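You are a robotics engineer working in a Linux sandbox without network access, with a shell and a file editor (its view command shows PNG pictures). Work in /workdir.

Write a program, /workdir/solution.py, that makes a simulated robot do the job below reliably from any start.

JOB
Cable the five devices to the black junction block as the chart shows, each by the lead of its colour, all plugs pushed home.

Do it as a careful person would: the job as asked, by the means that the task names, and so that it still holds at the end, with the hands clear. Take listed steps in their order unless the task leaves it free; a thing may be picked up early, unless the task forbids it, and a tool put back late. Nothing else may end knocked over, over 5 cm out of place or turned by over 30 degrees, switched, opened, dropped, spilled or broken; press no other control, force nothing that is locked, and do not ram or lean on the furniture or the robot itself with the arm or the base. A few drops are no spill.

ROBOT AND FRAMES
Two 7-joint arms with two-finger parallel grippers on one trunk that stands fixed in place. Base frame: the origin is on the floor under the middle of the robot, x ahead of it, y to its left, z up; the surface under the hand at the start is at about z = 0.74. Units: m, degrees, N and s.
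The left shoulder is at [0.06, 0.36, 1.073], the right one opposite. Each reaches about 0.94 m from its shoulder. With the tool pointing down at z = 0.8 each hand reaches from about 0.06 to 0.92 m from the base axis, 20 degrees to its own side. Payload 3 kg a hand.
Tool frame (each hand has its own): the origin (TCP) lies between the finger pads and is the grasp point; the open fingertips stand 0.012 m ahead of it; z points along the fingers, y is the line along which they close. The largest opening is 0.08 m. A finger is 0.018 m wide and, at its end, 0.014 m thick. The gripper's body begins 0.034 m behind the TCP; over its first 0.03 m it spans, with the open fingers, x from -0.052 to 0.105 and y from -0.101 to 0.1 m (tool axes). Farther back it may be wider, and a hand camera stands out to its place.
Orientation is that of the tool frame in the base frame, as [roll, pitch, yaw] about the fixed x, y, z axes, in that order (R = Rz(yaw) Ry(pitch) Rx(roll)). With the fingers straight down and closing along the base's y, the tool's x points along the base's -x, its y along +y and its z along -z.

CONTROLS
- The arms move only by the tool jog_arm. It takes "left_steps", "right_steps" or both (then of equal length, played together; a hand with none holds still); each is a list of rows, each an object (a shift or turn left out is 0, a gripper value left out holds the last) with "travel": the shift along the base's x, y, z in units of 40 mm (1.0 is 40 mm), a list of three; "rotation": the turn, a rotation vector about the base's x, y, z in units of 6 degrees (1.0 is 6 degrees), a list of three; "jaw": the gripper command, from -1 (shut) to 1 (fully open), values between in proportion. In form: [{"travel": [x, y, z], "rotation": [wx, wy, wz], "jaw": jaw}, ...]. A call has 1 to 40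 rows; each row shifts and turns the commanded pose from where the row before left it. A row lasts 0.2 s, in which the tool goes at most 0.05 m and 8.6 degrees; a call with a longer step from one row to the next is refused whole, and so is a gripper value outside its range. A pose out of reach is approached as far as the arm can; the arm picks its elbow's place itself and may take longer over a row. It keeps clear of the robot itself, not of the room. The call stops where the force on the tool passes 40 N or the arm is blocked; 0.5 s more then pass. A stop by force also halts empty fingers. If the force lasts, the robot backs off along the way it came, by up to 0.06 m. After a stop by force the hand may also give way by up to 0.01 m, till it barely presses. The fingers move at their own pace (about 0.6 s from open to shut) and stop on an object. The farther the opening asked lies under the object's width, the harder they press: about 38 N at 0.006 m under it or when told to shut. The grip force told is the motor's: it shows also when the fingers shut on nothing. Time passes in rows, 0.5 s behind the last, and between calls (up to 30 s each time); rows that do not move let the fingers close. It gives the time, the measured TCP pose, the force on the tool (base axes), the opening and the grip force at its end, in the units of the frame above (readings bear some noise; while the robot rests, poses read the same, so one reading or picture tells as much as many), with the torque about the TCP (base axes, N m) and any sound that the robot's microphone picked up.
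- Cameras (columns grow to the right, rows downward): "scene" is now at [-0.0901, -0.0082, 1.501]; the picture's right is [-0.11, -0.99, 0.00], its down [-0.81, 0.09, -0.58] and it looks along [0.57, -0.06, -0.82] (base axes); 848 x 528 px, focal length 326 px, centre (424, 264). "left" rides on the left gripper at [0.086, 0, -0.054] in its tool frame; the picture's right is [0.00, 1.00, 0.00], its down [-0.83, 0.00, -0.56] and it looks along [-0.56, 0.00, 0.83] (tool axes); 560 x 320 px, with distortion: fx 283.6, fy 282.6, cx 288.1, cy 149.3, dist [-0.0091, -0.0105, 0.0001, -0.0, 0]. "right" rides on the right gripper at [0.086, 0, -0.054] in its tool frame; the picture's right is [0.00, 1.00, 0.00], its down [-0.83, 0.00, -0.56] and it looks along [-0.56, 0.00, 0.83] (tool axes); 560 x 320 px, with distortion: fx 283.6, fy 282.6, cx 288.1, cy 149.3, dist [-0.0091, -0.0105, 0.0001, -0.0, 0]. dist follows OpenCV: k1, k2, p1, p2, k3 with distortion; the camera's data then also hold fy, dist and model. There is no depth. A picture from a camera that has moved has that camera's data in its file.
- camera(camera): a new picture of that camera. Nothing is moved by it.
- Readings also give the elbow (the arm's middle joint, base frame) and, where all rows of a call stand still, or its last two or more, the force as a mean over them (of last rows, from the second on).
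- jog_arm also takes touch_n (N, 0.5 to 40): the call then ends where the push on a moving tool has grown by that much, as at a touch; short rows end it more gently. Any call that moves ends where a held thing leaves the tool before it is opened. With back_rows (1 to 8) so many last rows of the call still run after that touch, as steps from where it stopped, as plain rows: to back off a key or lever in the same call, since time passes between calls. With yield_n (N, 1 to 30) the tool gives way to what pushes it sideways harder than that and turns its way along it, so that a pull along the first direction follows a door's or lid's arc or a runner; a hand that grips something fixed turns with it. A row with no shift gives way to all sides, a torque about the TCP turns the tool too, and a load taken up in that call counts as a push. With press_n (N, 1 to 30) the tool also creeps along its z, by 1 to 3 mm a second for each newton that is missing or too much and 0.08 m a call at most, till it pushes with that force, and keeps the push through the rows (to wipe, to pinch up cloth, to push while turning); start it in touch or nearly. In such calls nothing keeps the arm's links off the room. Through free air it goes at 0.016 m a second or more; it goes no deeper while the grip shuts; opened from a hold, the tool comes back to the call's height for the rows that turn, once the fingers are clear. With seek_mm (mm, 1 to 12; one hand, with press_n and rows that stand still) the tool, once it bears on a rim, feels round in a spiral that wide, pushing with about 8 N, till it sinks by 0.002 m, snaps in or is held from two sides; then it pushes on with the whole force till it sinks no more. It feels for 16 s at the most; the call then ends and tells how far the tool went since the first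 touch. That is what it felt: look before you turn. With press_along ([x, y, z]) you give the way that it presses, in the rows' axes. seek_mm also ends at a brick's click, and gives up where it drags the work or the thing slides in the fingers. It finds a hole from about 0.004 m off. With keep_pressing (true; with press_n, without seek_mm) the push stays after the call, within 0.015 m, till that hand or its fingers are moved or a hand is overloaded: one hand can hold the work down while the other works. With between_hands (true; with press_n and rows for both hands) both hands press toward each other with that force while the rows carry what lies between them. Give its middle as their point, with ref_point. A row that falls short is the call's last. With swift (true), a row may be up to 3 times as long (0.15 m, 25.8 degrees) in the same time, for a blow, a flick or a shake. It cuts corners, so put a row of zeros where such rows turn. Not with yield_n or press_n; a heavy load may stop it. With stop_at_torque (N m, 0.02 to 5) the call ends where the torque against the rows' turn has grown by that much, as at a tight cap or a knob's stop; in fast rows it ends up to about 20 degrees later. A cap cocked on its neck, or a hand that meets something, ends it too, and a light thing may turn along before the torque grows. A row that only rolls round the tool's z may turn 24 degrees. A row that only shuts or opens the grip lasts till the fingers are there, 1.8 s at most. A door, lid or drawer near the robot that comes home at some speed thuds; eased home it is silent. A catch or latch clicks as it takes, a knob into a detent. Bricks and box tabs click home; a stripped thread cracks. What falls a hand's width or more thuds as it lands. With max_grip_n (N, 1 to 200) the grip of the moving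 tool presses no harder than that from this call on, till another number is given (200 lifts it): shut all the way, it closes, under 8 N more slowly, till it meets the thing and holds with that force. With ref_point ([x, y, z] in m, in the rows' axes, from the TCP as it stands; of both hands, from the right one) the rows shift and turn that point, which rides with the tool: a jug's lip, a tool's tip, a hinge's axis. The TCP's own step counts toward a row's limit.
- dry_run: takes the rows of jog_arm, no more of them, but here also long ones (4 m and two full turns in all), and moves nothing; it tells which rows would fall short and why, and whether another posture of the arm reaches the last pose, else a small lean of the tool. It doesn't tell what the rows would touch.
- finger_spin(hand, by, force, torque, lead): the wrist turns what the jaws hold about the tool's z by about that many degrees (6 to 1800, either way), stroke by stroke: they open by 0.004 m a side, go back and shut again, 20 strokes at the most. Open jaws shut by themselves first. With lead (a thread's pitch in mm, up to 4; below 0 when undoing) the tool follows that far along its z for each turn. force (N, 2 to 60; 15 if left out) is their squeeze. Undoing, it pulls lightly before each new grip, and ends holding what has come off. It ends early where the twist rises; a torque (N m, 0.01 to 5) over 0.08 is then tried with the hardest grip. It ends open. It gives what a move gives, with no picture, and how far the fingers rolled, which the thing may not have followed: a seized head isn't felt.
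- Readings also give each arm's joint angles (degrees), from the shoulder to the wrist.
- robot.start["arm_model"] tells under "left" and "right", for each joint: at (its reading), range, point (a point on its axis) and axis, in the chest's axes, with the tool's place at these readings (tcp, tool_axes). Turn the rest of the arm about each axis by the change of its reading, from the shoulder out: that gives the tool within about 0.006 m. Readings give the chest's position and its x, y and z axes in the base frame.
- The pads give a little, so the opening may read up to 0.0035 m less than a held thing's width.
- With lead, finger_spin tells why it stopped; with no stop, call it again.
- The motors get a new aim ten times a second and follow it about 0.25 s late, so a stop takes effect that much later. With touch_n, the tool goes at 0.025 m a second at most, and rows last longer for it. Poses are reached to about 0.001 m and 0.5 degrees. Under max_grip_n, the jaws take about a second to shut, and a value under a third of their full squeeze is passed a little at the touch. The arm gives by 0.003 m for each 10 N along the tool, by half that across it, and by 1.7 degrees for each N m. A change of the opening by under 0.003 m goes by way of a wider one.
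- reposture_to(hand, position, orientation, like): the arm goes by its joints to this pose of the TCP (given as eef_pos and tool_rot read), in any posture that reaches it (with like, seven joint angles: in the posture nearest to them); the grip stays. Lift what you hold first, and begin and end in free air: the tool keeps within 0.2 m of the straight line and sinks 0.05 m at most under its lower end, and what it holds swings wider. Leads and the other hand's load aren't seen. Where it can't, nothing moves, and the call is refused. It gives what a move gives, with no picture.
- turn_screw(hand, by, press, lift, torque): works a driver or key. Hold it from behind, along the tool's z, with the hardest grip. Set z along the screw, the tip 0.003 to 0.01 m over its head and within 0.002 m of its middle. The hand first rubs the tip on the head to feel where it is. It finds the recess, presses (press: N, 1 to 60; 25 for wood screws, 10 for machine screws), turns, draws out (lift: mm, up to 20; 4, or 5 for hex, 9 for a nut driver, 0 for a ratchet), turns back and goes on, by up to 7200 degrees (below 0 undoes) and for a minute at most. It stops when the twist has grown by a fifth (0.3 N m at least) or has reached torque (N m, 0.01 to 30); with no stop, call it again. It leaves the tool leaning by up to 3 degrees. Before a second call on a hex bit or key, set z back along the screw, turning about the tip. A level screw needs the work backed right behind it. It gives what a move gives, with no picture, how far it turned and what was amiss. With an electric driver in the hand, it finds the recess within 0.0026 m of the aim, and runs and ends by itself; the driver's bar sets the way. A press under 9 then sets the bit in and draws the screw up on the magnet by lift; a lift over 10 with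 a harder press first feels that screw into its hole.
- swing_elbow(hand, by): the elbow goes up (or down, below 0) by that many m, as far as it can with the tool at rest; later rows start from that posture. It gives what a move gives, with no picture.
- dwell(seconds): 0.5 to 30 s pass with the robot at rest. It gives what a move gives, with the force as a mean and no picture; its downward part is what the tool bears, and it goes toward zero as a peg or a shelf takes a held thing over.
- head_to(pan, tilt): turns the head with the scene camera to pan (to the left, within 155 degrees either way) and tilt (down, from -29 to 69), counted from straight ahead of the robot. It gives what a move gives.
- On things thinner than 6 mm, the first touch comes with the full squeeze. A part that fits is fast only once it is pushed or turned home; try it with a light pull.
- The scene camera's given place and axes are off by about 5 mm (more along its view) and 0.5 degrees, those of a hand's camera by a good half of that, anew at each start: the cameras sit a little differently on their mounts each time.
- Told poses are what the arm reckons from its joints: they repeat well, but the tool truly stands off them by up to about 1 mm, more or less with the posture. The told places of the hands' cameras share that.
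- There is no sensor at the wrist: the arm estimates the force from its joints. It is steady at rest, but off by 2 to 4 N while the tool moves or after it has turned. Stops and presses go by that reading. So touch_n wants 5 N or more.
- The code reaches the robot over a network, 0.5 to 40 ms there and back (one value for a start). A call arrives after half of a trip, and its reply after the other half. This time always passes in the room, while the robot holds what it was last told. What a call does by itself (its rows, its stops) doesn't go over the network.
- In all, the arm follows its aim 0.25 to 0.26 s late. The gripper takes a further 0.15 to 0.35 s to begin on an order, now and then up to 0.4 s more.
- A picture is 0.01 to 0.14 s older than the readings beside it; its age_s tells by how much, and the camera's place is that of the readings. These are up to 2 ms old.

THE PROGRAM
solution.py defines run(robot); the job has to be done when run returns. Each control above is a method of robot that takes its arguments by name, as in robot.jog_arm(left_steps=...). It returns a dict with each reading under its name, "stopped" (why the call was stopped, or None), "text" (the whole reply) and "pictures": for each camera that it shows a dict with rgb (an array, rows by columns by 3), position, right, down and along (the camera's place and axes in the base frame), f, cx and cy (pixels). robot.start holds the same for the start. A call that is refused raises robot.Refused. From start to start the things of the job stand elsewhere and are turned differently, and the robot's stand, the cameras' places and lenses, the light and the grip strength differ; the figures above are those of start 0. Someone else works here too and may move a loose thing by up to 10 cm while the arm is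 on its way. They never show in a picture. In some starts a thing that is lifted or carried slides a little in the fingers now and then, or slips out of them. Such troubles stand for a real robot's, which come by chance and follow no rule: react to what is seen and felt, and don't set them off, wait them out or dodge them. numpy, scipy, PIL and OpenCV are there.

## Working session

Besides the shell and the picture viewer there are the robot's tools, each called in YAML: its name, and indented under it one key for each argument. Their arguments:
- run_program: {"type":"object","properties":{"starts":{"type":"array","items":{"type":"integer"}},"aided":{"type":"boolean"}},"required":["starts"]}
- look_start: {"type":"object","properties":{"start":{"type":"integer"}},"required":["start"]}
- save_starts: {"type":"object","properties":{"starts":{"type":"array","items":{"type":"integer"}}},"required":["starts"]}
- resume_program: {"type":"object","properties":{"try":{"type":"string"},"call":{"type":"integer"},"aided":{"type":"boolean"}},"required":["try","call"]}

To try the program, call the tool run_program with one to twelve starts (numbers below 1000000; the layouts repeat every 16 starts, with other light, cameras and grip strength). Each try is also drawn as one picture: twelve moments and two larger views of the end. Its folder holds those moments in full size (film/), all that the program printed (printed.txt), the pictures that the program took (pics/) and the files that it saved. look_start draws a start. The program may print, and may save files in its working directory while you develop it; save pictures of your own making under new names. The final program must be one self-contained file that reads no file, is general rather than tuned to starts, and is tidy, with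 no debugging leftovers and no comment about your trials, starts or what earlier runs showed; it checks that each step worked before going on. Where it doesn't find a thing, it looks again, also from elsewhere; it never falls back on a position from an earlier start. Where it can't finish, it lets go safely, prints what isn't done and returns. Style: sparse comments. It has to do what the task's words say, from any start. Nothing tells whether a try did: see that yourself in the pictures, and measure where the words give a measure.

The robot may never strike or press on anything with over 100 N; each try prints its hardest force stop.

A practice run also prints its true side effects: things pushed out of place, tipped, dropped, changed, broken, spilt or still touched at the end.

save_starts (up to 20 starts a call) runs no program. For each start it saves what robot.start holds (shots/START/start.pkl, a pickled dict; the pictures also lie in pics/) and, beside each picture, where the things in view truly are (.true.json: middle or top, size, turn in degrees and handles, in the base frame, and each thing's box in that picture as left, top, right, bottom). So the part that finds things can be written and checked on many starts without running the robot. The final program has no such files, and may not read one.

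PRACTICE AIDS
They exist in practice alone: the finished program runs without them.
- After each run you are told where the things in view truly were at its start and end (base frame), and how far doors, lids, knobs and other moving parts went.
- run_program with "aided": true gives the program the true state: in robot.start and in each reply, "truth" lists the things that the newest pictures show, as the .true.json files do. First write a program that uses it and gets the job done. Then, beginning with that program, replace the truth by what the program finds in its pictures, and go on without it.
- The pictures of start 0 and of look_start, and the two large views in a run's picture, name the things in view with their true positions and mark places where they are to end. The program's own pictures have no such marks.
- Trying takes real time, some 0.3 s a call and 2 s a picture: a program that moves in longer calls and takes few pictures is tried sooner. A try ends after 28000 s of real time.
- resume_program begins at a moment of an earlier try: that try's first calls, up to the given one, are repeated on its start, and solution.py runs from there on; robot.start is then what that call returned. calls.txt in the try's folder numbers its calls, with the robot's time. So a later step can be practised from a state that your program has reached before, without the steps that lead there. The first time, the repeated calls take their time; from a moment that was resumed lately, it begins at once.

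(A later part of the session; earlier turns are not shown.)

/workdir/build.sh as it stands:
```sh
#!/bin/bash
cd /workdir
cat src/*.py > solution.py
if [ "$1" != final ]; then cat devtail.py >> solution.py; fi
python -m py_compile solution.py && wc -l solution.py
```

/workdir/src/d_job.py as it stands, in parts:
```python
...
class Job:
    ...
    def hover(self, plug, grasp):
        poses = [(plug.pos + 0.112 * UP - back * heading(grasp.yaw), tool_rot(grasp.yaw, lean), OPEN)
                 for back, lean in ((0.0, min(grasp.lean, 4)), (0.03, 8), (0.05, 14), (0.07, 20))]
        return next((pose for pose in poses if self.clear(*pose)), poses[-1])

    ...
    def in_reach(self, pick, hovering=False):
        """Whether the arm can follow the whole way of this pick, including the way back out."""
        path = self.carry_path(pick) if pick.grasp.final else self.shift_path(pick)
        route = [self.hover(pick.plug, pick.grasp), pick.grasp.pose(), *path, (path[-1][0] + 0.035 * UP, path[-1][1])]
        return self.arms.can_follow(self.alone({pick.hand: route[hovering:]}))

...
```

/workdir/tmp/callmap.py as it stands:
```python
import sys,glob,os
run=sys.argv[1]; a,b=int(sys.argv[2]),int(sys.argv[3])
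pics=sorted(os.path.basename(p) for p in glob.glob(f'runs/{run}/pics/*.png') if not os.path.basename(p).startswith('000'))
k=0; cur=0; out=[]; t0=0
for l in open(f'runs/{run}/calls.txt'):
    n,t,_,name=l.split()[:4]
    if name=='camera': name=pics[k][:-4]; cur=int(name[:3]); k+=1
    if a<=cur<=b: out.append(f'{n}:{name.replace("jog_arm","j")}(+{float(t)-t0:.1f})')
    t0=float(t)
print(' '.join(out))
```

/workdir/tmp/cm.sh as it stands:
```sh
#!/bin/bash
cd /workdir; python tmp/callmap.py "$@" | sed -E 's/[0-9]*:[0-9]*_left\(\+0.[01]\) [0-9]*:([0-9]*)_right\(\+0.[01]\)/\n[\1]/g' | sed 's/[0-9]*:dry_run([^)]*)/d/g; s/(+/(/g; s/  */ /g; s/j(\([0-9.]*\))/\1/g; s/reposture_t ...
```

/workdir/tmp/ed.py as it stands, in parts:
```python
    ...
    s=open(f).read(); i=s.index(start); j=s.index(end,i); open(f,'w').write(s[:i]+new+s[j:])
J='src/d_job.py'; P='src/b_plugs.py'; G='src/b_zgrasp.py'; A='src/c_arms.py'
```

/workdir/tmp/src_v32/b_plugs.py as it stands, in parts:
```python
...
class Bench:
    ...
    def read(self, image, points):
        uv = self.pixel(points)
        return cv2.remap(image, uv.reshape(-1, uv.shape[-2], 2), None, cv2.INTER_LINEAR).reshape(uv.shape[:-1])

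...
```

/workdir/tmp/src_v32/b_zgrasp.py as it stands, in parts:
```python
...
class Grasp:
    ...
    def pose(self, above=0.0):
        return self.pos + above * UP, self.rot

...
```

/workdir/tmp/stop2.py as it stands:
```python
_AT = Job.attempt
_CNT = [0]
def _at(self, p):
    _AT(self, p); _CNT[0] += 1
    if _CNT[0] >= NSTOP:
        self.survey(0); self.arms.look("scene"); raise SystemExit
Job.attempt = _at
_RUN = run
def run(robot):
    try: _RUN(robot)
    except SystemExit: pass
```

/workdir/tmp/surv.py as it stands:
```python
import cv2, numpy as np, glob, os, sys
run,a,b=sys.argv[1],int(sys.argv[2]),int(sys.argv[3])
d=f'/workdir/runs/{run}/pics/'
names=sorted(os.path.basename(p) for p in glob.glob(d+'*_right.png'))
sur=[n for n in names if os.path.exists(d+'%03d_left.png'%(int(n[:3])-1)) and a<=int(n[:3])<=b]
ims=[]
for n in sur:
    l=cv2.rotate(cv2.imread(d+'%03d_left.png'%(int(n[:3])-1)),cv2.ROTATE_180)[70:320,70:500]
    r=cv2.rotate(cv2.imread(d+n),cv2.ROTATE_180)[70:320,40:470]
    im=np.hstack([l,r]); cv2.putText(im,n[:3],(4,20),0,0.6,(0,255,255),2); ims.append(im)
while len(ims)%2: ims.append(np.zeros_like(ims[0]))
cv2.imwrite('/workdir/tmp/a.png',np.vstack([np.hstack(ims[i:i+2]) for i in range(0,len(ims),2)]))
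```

View /workdir/tmp/a.png

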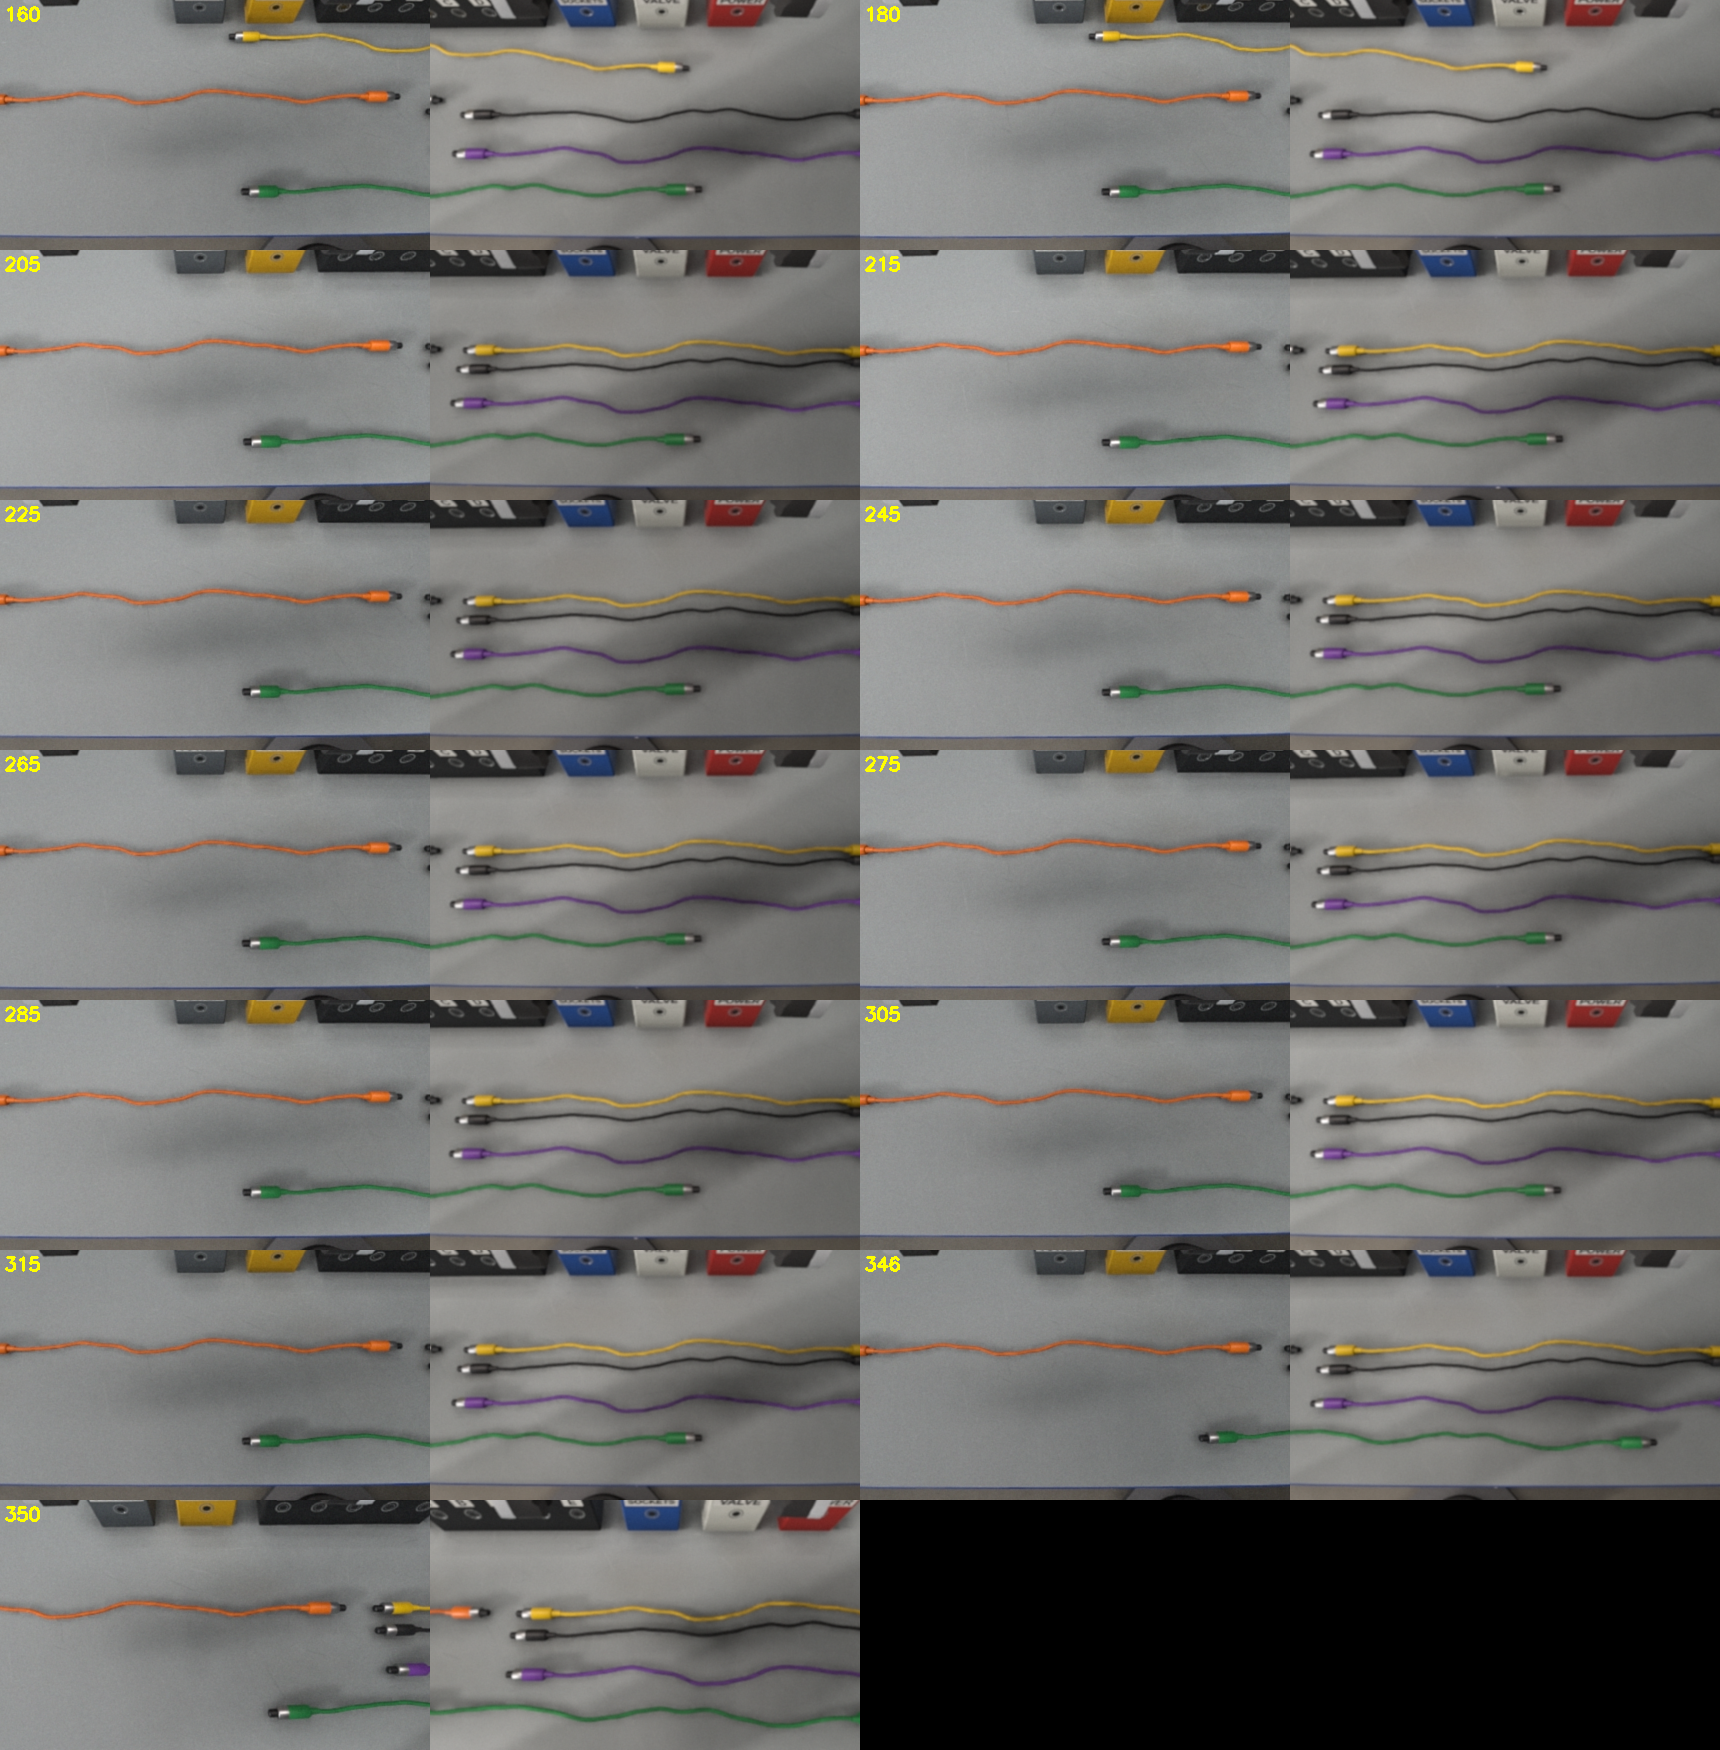

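View /workdir/tmp/b.png

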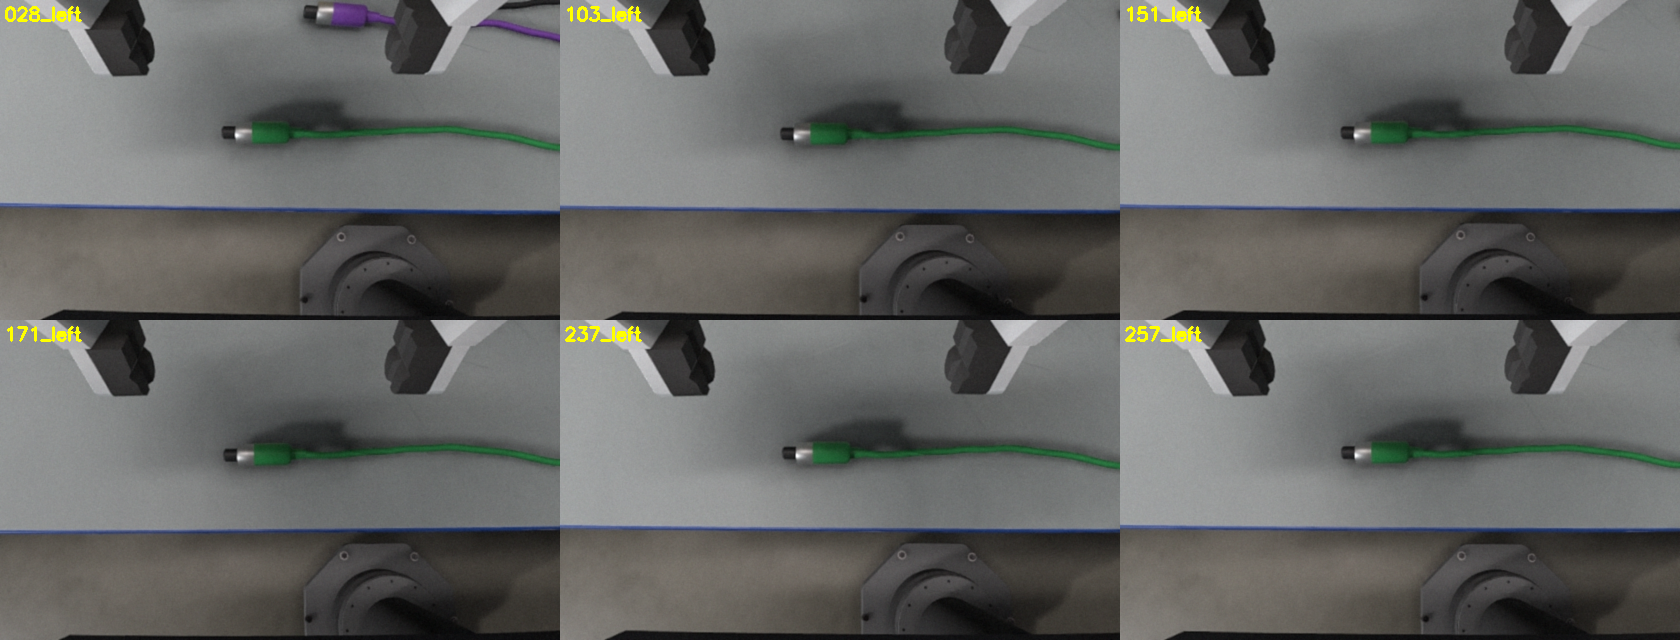

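```bash
cd /workdir; cat tmp/peek.py; cp tmp/peek.py solution.py; python tmp/surv.py 067_start90 355 480; tmp/cm.sh 067_start90 349 480 | cut -c1-260
```

```text
def run(robot):
    s = robot.start
    for k in ("time_s", "stopped", "heard", "left_eef_pos", "left_width", "left_wrist_force", "right_eef_pos", "right_tool_rot", "right_width", "right_wrist_force"):
        print(k, s.get(k))
    print(s["text"][:700])
    print(s["left_joint angles"], s["right_joint angles"], s["left_elbow"], s["right_elbow"])

[350] d 313:3.5 314:1.4 315:1.5 316:1.0 317:1.3 318:1.7 319:1.0 320:1.2 321:3.1 
[362] d 325:3.5 326:1.7 327:1.4 328:1.1 329:1.5 330:0.8 331:0.9 332:3.9 
[374] d 336:3.5 337:1.7 338:1.5 339:0.9 340:1.1 341:4.4 342:R(2.8) 
[385] d d 347:4.1 348:3.1 
[391] 351:6.8 352:R(1.7) 
[396] d d 357:5.6 l d 360:1.1 361:1.3 362:1.4 r 364:2.3 365:5.3 
[409] 368:5.5 369:R(2.1) 370:R(1.6) 
[415] d 374:2.5 375:1.4 376:1.4 377:1.1 378:1.3 379:1.1 380:1.5 381:3.5 
[426] d d 386:5.6 r d 389:1.4 390:1.3 391:1.1 l d 394:1.5 395:1.3 396:5.5 397:1.1 398:1.5 399:4.0 
[445] d d 404:2.9 l d 407:1.8 408:1.4 409:1.8 r d 412:1.5 413:1.3 414:1.1 415:2.3 416:1.3 417:1.3 418:1.2 419:3.3 
[466] d 423:3.5 l d 426:2.4 427:1.3 428:1.3 429:3.6 430:2.1 431:0.8 432:17.7 433:0.9 434:17.3 435:5.2 436:1.0 437:1.1 438:4.1 439:R(7.2)
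```

resume_program:
  try: "067_start90"
  call: 27

```text
start 90: the program ran to its end; ended at 34 s after 0 calls; force stops 0; side effects: none; picture: runs/068_start90/film.png
truly, at the start (base frame, m): orange lead middle [0.501, -0.044, 0.746]; orange plug middle [0.509, 0.228, 0.747], turned 176.0 degrees; orange plug middle [0.503, -0.317, 0.747], turned -179.0 degrees; green lead middle [0.305, 0.048, 0.743]; green plug middle [0.303, 0.32, 0.747], turned -180.0 degrees; green plug middle [0.307, -0.224, 0.747], turned -180.0 degrees; purple lead middle [0.375, -0.008, 0.743]; purple plug middle [0.395, 0.264, 0.747], turned 176.0 degrees; purple plug middle [0.354, -0.279, 0.747], turned 176.0 degrees; yellow lead middle [0.507, 0.059, 0.743]; yellow plug middle [0.527, 0.329, 0.747], turned 180.0 degrees; yellow plug middle [0.481, -0.211, 0.747], turned 178.0 degrees; black lead middle [0.414, 0.101, 0.743]; black plug middle [0.425, 0.373, 0.747], turned 178.0 degrees; black plug middle [0.403, -0.171, 0.747], turned 178.0 degrees; cabling chart middle [0.836, 0.113, 0.918], turned -79.0 degrees
truly, at the end (base frame, m): orange lead middle [0.501, -0.044, 0.746]; orange plug middle [0.509, 0.228, 0.747], turned 176.0 degrees; orange plug middle [0.503, -0.317, 0.747], turned -179.0 degrees; green lead middle [0.305, 0.048, 0.743]; green plug middle [0.307, -0.224, 0.747], turned -180.0 degrees; purple lead middle [0.375, -0.008, 0.743]; purple plug middle [0.354, -0.279, 0.747], turned 176.0 degrees; yellow lead middle [0.507, 0.059, 0.743]; yellow plug middle [0.527, 0.329, 0.747], turned 180.0 degrees; yellow plug middle [0.481, -0.211, 0.747], turned 178.0 degrees; black lead middle [0.414, 0.101, 0.743]; black plug middle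 [0.425, 0.373, 0.747], turned 178.0 degrees; black plug middle [0.403, -0.171, 0.747], turned 178.0 degrees
time_s 34.2
stopped None
heard None
left_eef_pos [0.3026, 0.3207, 0.838]
left_width 0.0659
left_wrist_force [-0.9, 0.1, 1.5]
right_eef_pos [0.4202, -0.5996, 1.0807]
right_tool_rot [179.9, -0.1, -180.0]
right_width 0.0799
right_wrist_force [1.4, 1.5, 0.2]
time_s: 34.2
left_eef_pos: [0.3026, 0.3207, 0.838]
left_tool_rot: [-177.1, -4.3, -178.9]
left_wrist_force: [-0.9, 0.1, 1.5]
left_ft_torque: [0.05, -0.18, -0.14]
left_width: 0.0659
left_grasp_force: 0.1
left_joint angles: [-51.0, -60.1, 87.6, 173.7, 83.2, 65.6, -42.2]
left_elbow: [-0.047, 0.097, 1.2341]
left hand out of reach, approached as far as the arm can: row 4 (row 4: joint 4 at its end (1 is at the shoulder); short by 0.007 m and 7.0 degrees)
right_eef_pos: [0.4202, -0.5996, 1.0807]
right_tool_rot: [179.9, -0.1, -180.0]
right_wrist_force: [1.4, 1.5, 0.2]
right_ft_torque: [-0.19, 0.15, -0.06]
right_width: 0.0799
right_grasp_force: 0.0
right_joint angles: [-17.4, -21.0, -15.1, 138.6, -6.
[-51.0, -60.1, 87.6, 173.7, 83.2, 65.6, -42.2] [-17.4, -21.0, -15.1, 138.6, -6.0, 62.0, -28.7] [-0.047, 0.097, 1.2341] [0.016, -0.369, 1.3969]
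```

View /workdir/tmp/a.png

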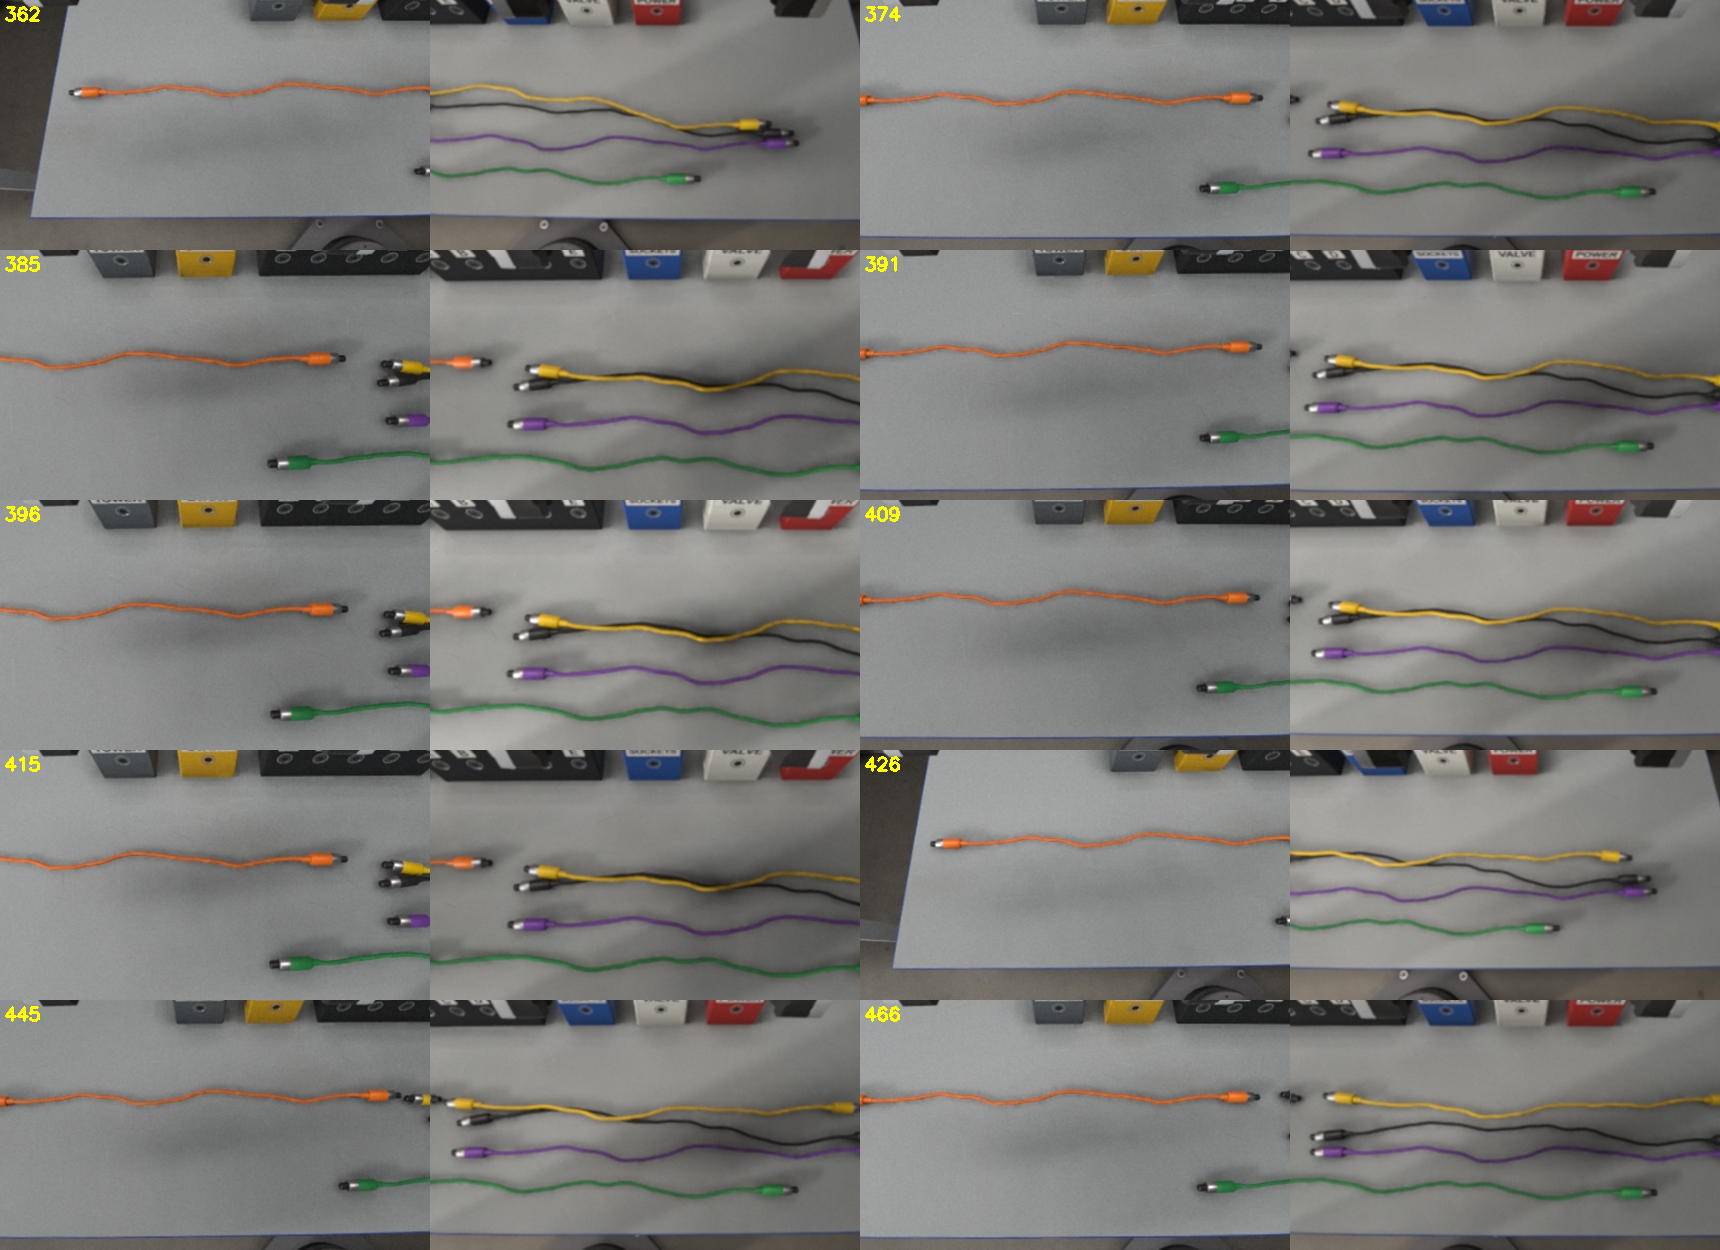

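```bash
cd /workdir; cp tmp/solution_v32.py solution.py
```

```text
(no output)
```

```bash
cd /workdir; python - <<'E'
p='src/d_job.py'; s=open(p).read()
old="        route = [self.hover(pick.plug, pick.grasp), pick.grasp.pose(), *path,"
assert old in s
s=s.replace(old,"        route = [self.hover(pick.plug, pick.grasp), *map(pick.grasp.pose, (0.06, 0.02, 0)), *path,")
open(p,'w').write(s)
E
python tmp/surv.py 067_start90 460 600; tmp/cm.sh 067_start90 466 600 | cut -c1-260; python mkres2.py 067_start90 "NSTOP=6
$(cat tmp/stop2.py)"
```

```text
r d 423:3.5 l d 426:2.4 427:1.3 428:1.3 429:3.6 430:2.1 431:0.8 432:17.7 433:0.9 434:17.3 435:5.2 436:1.0 437:1.1 438:4.1 439:R(7.2) 
[488] d d 444:3.1 l d 447:2.1 448:1.4 449:0.9 r d 452:2.1 453:1.4 454:1.1 455:3.9 456:1.3 457:1.0 458:1.4 459:3.2 460:R(5.6) 
[510] d 464:3.4 l d 467:1.6 468:1.3 469:1.1 470:3.3 471:2.2 472:0.8 473:7.3 474:1.1 475:1.1 476:3.3 477:R(2.4) 
[528] d 481:4.4 r d 484:2.4 485:1.3 486:1.1 487:3.4 488:2.4 489:0.9 490:1.1 491:3.3 492:R(4.8) 
[544] d 496:2.5 l d 499:1.1 500:1.4 501:1.7 502:1.7 503:1.0 504:1.1 505:3.5 
[557] d 509:2.5 r d 512:1.8 513:1.3 514:2.1 515:1.7 516:0.7 517:0.7 518:1.2 519:3.1 520:R(4.5) 
[573] d 524:4.3 l d 527:1.3 528:1.3 529:0.7 530:3.1 531:2.3 532:0.7 533:11.2 534:1.5 535:1.2 536:2.7 
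[590] d 540:3.1 l d 543:1.6 544:1.3 545:1.2 546:4.3 547:2.0 548:0.7 549:17.8 550:0.9 551:17.5 552:5.2 553:0.9 554:1.4 555:4.1
1412 solution.py
```

View /workdir/tmp/a.png

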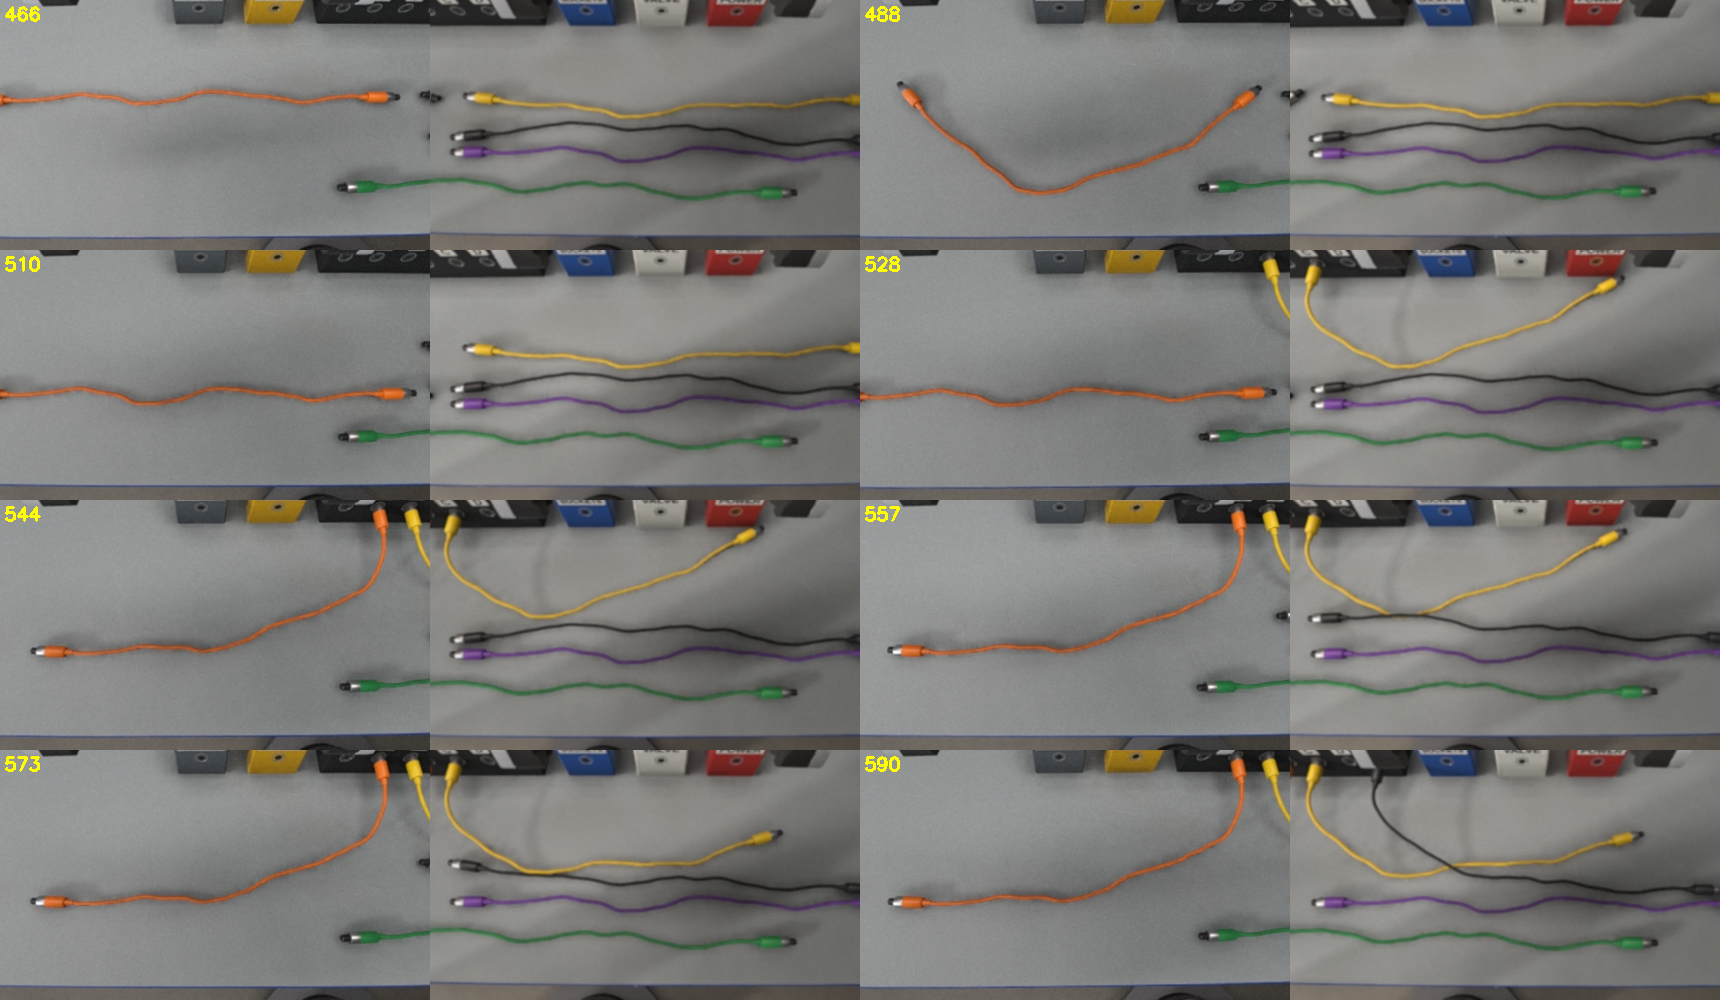

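resume_program:
  try: "067_start90"
  call: 15

```text
start 90: the program ran to its end; ended at 244 s after 141 calls; force stops 0; side effects: none; picture: runs/069_start90/film.png
truly, at the start (base frame, m): orange lead middle [0.501, -0.044, 0.746]; orange plug middle [0.509, 0.228, 0.747], turned 176.0 degrees; orange plug middle [0.503, -0.317, 0.747], turned -179.0 degrees; green lead middle [0.305, 0.048, 0.743]; green plug middle [0.303, 0.32, 0.747], turned -180.0 degrees; green plug middle [0.307, -0.224, 0.747], turned -180.0 degrees; purple lead middle [0.375, -0.008, 0.743]; purple plug middle [0.395, 0.264, 0.747], turned 176.0 degrees; purple plug middle [0.354, -0.279, 0.747], turned 176.0 degrees; yellow lead middle [0.507, 0.059, 0.743]; yellow plug middle [0.527, 0.329, 0.747], turned 180.0 degrees; yellow plug middle [0.481, -0.211, 0.747], turned 178.0 degrees; black lead middle [0.414, 0.101, 0.743]; black plug middle [0.425, 0.373, 0.747], turned 178.0 degrees; black plug middle [0.403, -0.171, 0.747], turned 178.0 degrees; cabling chart middle [0.836, 0.113, 0.918], turned -79.0 degrees
truly, at the end (base frame, m): orange lead middle [0.414, 0.335, 0.753]; orange plug middle [0.424, 0.597, 0.748], turned 165.0 degrees; orange plug middle [0.537, 0.146, 0.783], turned -90.0 degrees; green lead middle [0.313, 0.41, 0.743]; green plug middle [0.316, 0.681, 0.748], turned 179.0 degrees; green plug middle [0.31, 0.138, 0.748], turned 179.0 degrees; purple lead middle [0.321, -0.217, 0.743]; purple plug middle [0.318, 0.054, 0.747], turned -179.0 degrees; purple plug middle [0.318, -0.489, 0.747], turned 180.0 degrees; yellow lead middle [0.429, -0.212, 0.743]; yellow plug middle [0.43, 0.059, 0.747], turned 177.0 degrees;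 yellow plug middle [0.43, -0.484, 0.747], turned 180.0 degrees; black lead middle [0.377, -0.218, 0.743]; black plug middle [0.377, 0.053, 0.747], turned 180.0 degrees; black plug middle [0.378, -0.489, 0.747], turned -180.0 degrees
```

```bash
cd /workdir; cp tmp/solution_v32.py solution.py; cat runs/069_start90/log.txt | grep -v '^      ' | cut -c1-210
```

```text
home []
T32 survey v8 or(52,-410,-90|0.88) or(43,124,86|0.85) ye(25,226,90|0.87) ye(73,-305,-93|0.77) gr(250,216,91|0.87) gr(247,-318,-90|0.80) pu(157,159,87|0.87) pu(199,-373,-94|0.83) bl(128,269,88|0.95) bl(151,-265,
    cannot follow [('left', array([0.302, 0.314, 0.814]), 91)] left hand would fall short: row 2, 3, 4, 5, 6 (row 2: joint 4 at its end (1 is at the shoulder); short by 0.027 m and 11.0 degrees; another posture
    cannot follow [('left', array([0.302, 0.314, 0.816]), 91)] left hand would fall short: row 2, 3, 4, 5, 6, 7 (row 2: joint 4 at its end (1 is at the shoulder); short by 0.027 m and 11.0 degrees; another post
    cannot follow [('left', array([0.302, 0.314, 0.814]), -89)] left hand would fall short: row 2, 3, 4 (row 2: joint 4 at its end (1 is at the shoulder); short by 0.031 m and 13.0 degrees; another posture of t
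    cannot follow [('left', array([0.302, 0.323, 0.822]), 2)] left hand would fall short: row 1, 2, 3, 4, 5, 6, 7, 8 (row 1: joint 2, 4 at its end (1 is at the shoulder); short by 0.043 m and 4.0 degrees; anoth
    cannot follow [('left', array([0.294, 0.323, 0.815]), -13)] left hand would fall short: row 1, 2, 3, 4, 5, 6, 7, 8, 9, 10, 11, 12 (row 1: joint 4 at its end (1 is at the shoulder); short by 0.045 m and 5.0 
  choose ('left', 'green', 'd0.250 u0.216', 'to 0.192', ('ends', 1, -25, 1.95))
  spot d0.235 u0.580
    cannot follow [('left', array([0.303, 0.325, 0.782]), 1)] left hand would fall short: row 1, 2, 3, 4, 5 (row 1: joint 4 at its end (1 is at the shoulder); short by 0.016 m and 15.0 degrees; another posture 
    cannot follow [('left', array([0.295, 0.325, 0.775]), -14)] left hand would fall short: row 1, 2, 3, 4, 5, 6 (row 1: joint 4 at its end (1 is at the shoulder); short by 0.025 m and 26.0 degrees; another pos
  close v9 ('off', array([1. , 2.5, 0. ]), 0.87, 'ends', -25, 'z0.7629', 1.95)
  take True w 0.0451 z0.7632
    move ['left'] {'step': 0.008, 'touch_n': 6} SHORT None stopped in row 2 (left hand): the force on the tool changed by as much as was asked; the commanded pose now li 
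  put True d0.235 u0.589
T57 survey v11 or(52,-409,-90|0.88) or(43,125,87|0.84) ye(26,226,91|0.87) ye(72,-304,-94|0.76) gr(242,42,-90|0.90) gr(240,576,89|0.75) pu(157,159,87|0.87) pu(199,-372,-94|0.82) bl(128,269,88|0.95) bl(151,-264,-
  choose ('left', 'purple', 'd0.157 u0.159', 'to 0.094', ('side', 87, 4, 1.3))
  spot d0.235 u-0.050
  choose ('right', 'purple', 'd0.199 u-0.372', 'to -0.189', ('side', -94, 4, 1.0))
  spot d0.235 u-0.580
  close v12 ('off', array([-0.5,  1. ,  0. ]), 0.82, 'side', 4, 'z0.7574', 1.3)
  take True w 0.0137 z0.7572
  close v13 ('off', array([1. , 1.5, 0. ]), 0.91, 'side', 4, 'z0.7538', 1.0)
  take True w 0.0141 z0.7532
    move ['right'] {'step': 0.008, 'touch_n': 6} SHORT None stopped in row 2 (right hand): the force on the tool changed by as much as was asked; the commanded pose now l 
  put True d0.235 u-0.049 d0.236 u-0.580
    reposture left True [ -9. -33.   2. 151.  -0.  77.  -7.] 93.0
    reposture right True [ 11. -28.  13. 146.  12.  75.  17.] 95.0
T95 survey v15 or(52,-411,-89|0.88) or(43,124,86|0.83) ye(25,226,91|0.87) ye(72,-304,-93|0.78) gr(242,42,-90|0.90) gr(240,576,89|0.76) pu(236,-583,-90|0.87) pu(236,-53,90|0.76) bl(128,269,88|0.95) bl(151,-264,-
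  choose ('left', 'black', 'd0.128 u0.269', 'to -0.091', ('side', 88, 4, 1.0))
  spot d0.175 u-0.050
  choose ('right', 'black', 'd0.151 u-0.264', 'to -0.410', ('side', -92, 4, 1.0))
  spot d0.175 u-0.580
  close v16 ('off', array([-0.5,  2. ,  0. ]), 0.84, 'side', 4, 'z0.7538', 1.0)
  take True w 0.0141 z0.7539
  close v17 ('off', array([2. , 1.5, 0. ]), 0.92, 'side', 4, 'z0.7538', 1.0)
  take True w 0.0141 z0.7537
    move ['left'] {'step': 0.008, 'touch_n': 6} SHORT None stopped in row 2 (left hand): the force on the tool changed by as much as was asked; the commanded pose now li 
  put True d0.176 u-0.051 d0.175 u-0.580
    reposture left True [ -9. -34.   2. 151.  -0.  77.  -7.] 130.3
    reposture right True [ 11. -28.  13. 146.  12.  76.  17.] 132.3
T132 survey v19 or(52,-410,-90|0.88) or(43,124,86|0.83) ye(26,226,91|0.87) ye(73,-304,-93|0.77) gr(242,43,-90|0.88) gr(240,576,89|0.76) pu(237,-582,-90|0.87) pu(233,-50,91|0.77) bl(174,-55,89|0.88) bl(176,-582,
  choose ('left', 'orange', 'd0.043 u0.124', 'to 0.303', ('corners', -18, 20, 1.71))
  spot d0.125 u0.580
  choose ('right', 'orange', 'd0.052 u-0.410', 'to 0.048', ('ends', 0, 12, 1.62))
  spot d0.125 u0.050
  close v20 ('off', array([-1. ,  0.5,  0. ]), 0.86, 'corners', 20, 'z0.7552', 1.71)
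  take True w 0.0459 z0.7558
  close v21 ('off', array([ 2.5, -2.5,  0. ]), 0.89, 'ends', 12, 'z0.7620', 1.62)
  take True w 0.0451 z0.7621
    move ['left'] {'step': 0.008, 'touch_n': 6} SHORT None stopped in row 2 (left hand): the force on the tool changed by as much as was asked; the commanded pose now li 
  put True d0.134 u0.590 d0.126 u0.041
    climbed left [0.406 0.623 1.071] [-158.   25.  100.  138. -132.  -30.   67.]
    reposture left True [ -9. -33.   3. 151.  -0.  77.  -7.] 169.1
    climbed right [0.407 0.025 1.071] [ 71.  -8. -22. 128.  -4.  54.  51.]
    reposture right True [ 11. -28.  12. 146.  12.  75.  17.] 172.9
T173 survey v23 or(118,48,-92|0.89) or(126,583,91|0.81) ye(25,226,91|0.86) ye(73,-305,-93|0.86) gr(243,43,-90|0.89) gr(240,576,89|0.77) pu(236,-583,-90|0.87) pu(233,-50,92|0.77) bl(174,-55,90|0.88) bl(175,-582,
  choose ('left', 'yellow', 'd0.025 u0.226', 'to 0.002', ('corners', -13, 26, 1.9))
  spot d0.125 u-0.050
  choose ('right', 'yellow', 'd0.073 u-0.305', 'to -0.299', ('ends', -3, 12, 1.63))
  spot d0.125 u-0.580
  close v24 ('off', array([0.5, 1. , 0. ]), 0.92, 'corners', 26, 'z0.7555', 1.9)
  take True w 0.0455 z0.7553
  close v25 ('off', array([ 0.5, -1. ,  0. ]), 0.86, 'ends', 12, 'z0.7620', 1.63)
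  take True w 0.0451 z0.7627
    move ['right'] {'step': 0.008, 'touch_n': 6} SHORT None stopped in row 2 (right hand): the force on the tool changed by as much as was asked; the commanded pose now l 
  put True d0.135 u-0.041 d0.124 u-0.588
    reposture left True [ -9. -33.   3. 151.  -0.  78.  -7.] 205.2
    reposture right True [ 11. -28.  13. 146.  12.  76.  17.] 210.4
T210 survey v27 or(118,48,-92|0.90) or(126,583,91|0.82) ye(125,-578,-89|0.87) ye(121,-47,88|0.83) gr(242,42,-90|0.89) gr(240,576,89|0.76) pu(237,-583,-90|0.87) pu(233,-51,92|0.78) bl(173,-56,90|0.88) bl(176,-58
  choose ('left', 'orange', 'd0.118 u0.048', 'to 0.048', ('final', -92, 20, 0.0))
  close v28 ('off', array([-1.5,  1.5,  0. ]), 0.9, 'final', 20, 'z0.7556', 0.0)
  take True w 0.0141 z0.7558
  push True [ 0.9 -0.3 -0.8] w 0.0141 snap stopped in row 11 (left hand): the force on the tool changed by as muc [  33.   35.    3.  114.  137.  -19. -106.]
    climbed left [0.468 0.194 1.07 ] [ 28. -14.  19. 156.  84. -33. -47.]
    reposture left True [ -9. -34.   3. 151.  -0.  77.  -7.] 238.7
    reposture right True [ 11. -28.  12. 146.  11.  75.  17.] 240.2
T240 survey v30 or(132,493,75|0.83) ye(124,-577,-90|0.86) ye(121,-47,88|0.82) gr(242,44,-90|0.90) gr(240,576,89|0.76) pu(236,-582,-90|0.86) pu(233,-51,92|0.78) bl(173,-55,89|0.88) bl(175,-582,-90|0.87)
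```

```bash
cd /workdir && ./build.sh final && cp solution.py tmp/solution_v33.py && rm -rf tmp/src_v33 && cp -r src tmp/src_v33 && diff tmp/solution_v32.py solution.py; wc -l solution.py; python -c "import ast;ast.parse(open('solution.py').read())"; grep -n "open(\|pickle\|imwrite\|truth" solution.py | head
```

```text
1345 solution.py
1051c1051
<         route = [self.hover(pick.plug, pick.grasp), pick.grasp.pose(), *path, (path[-1][0] + 0.035 * UP, path[-1][1])]
---
>         route = [self.hover(pick.plug, pick.grasp), *map(pick.grasp.pose, (0.06, 0.02, 0)), *path, (path[-1][0] + 0.035 * UP, path[-1][1])]
1345 solution.py
```

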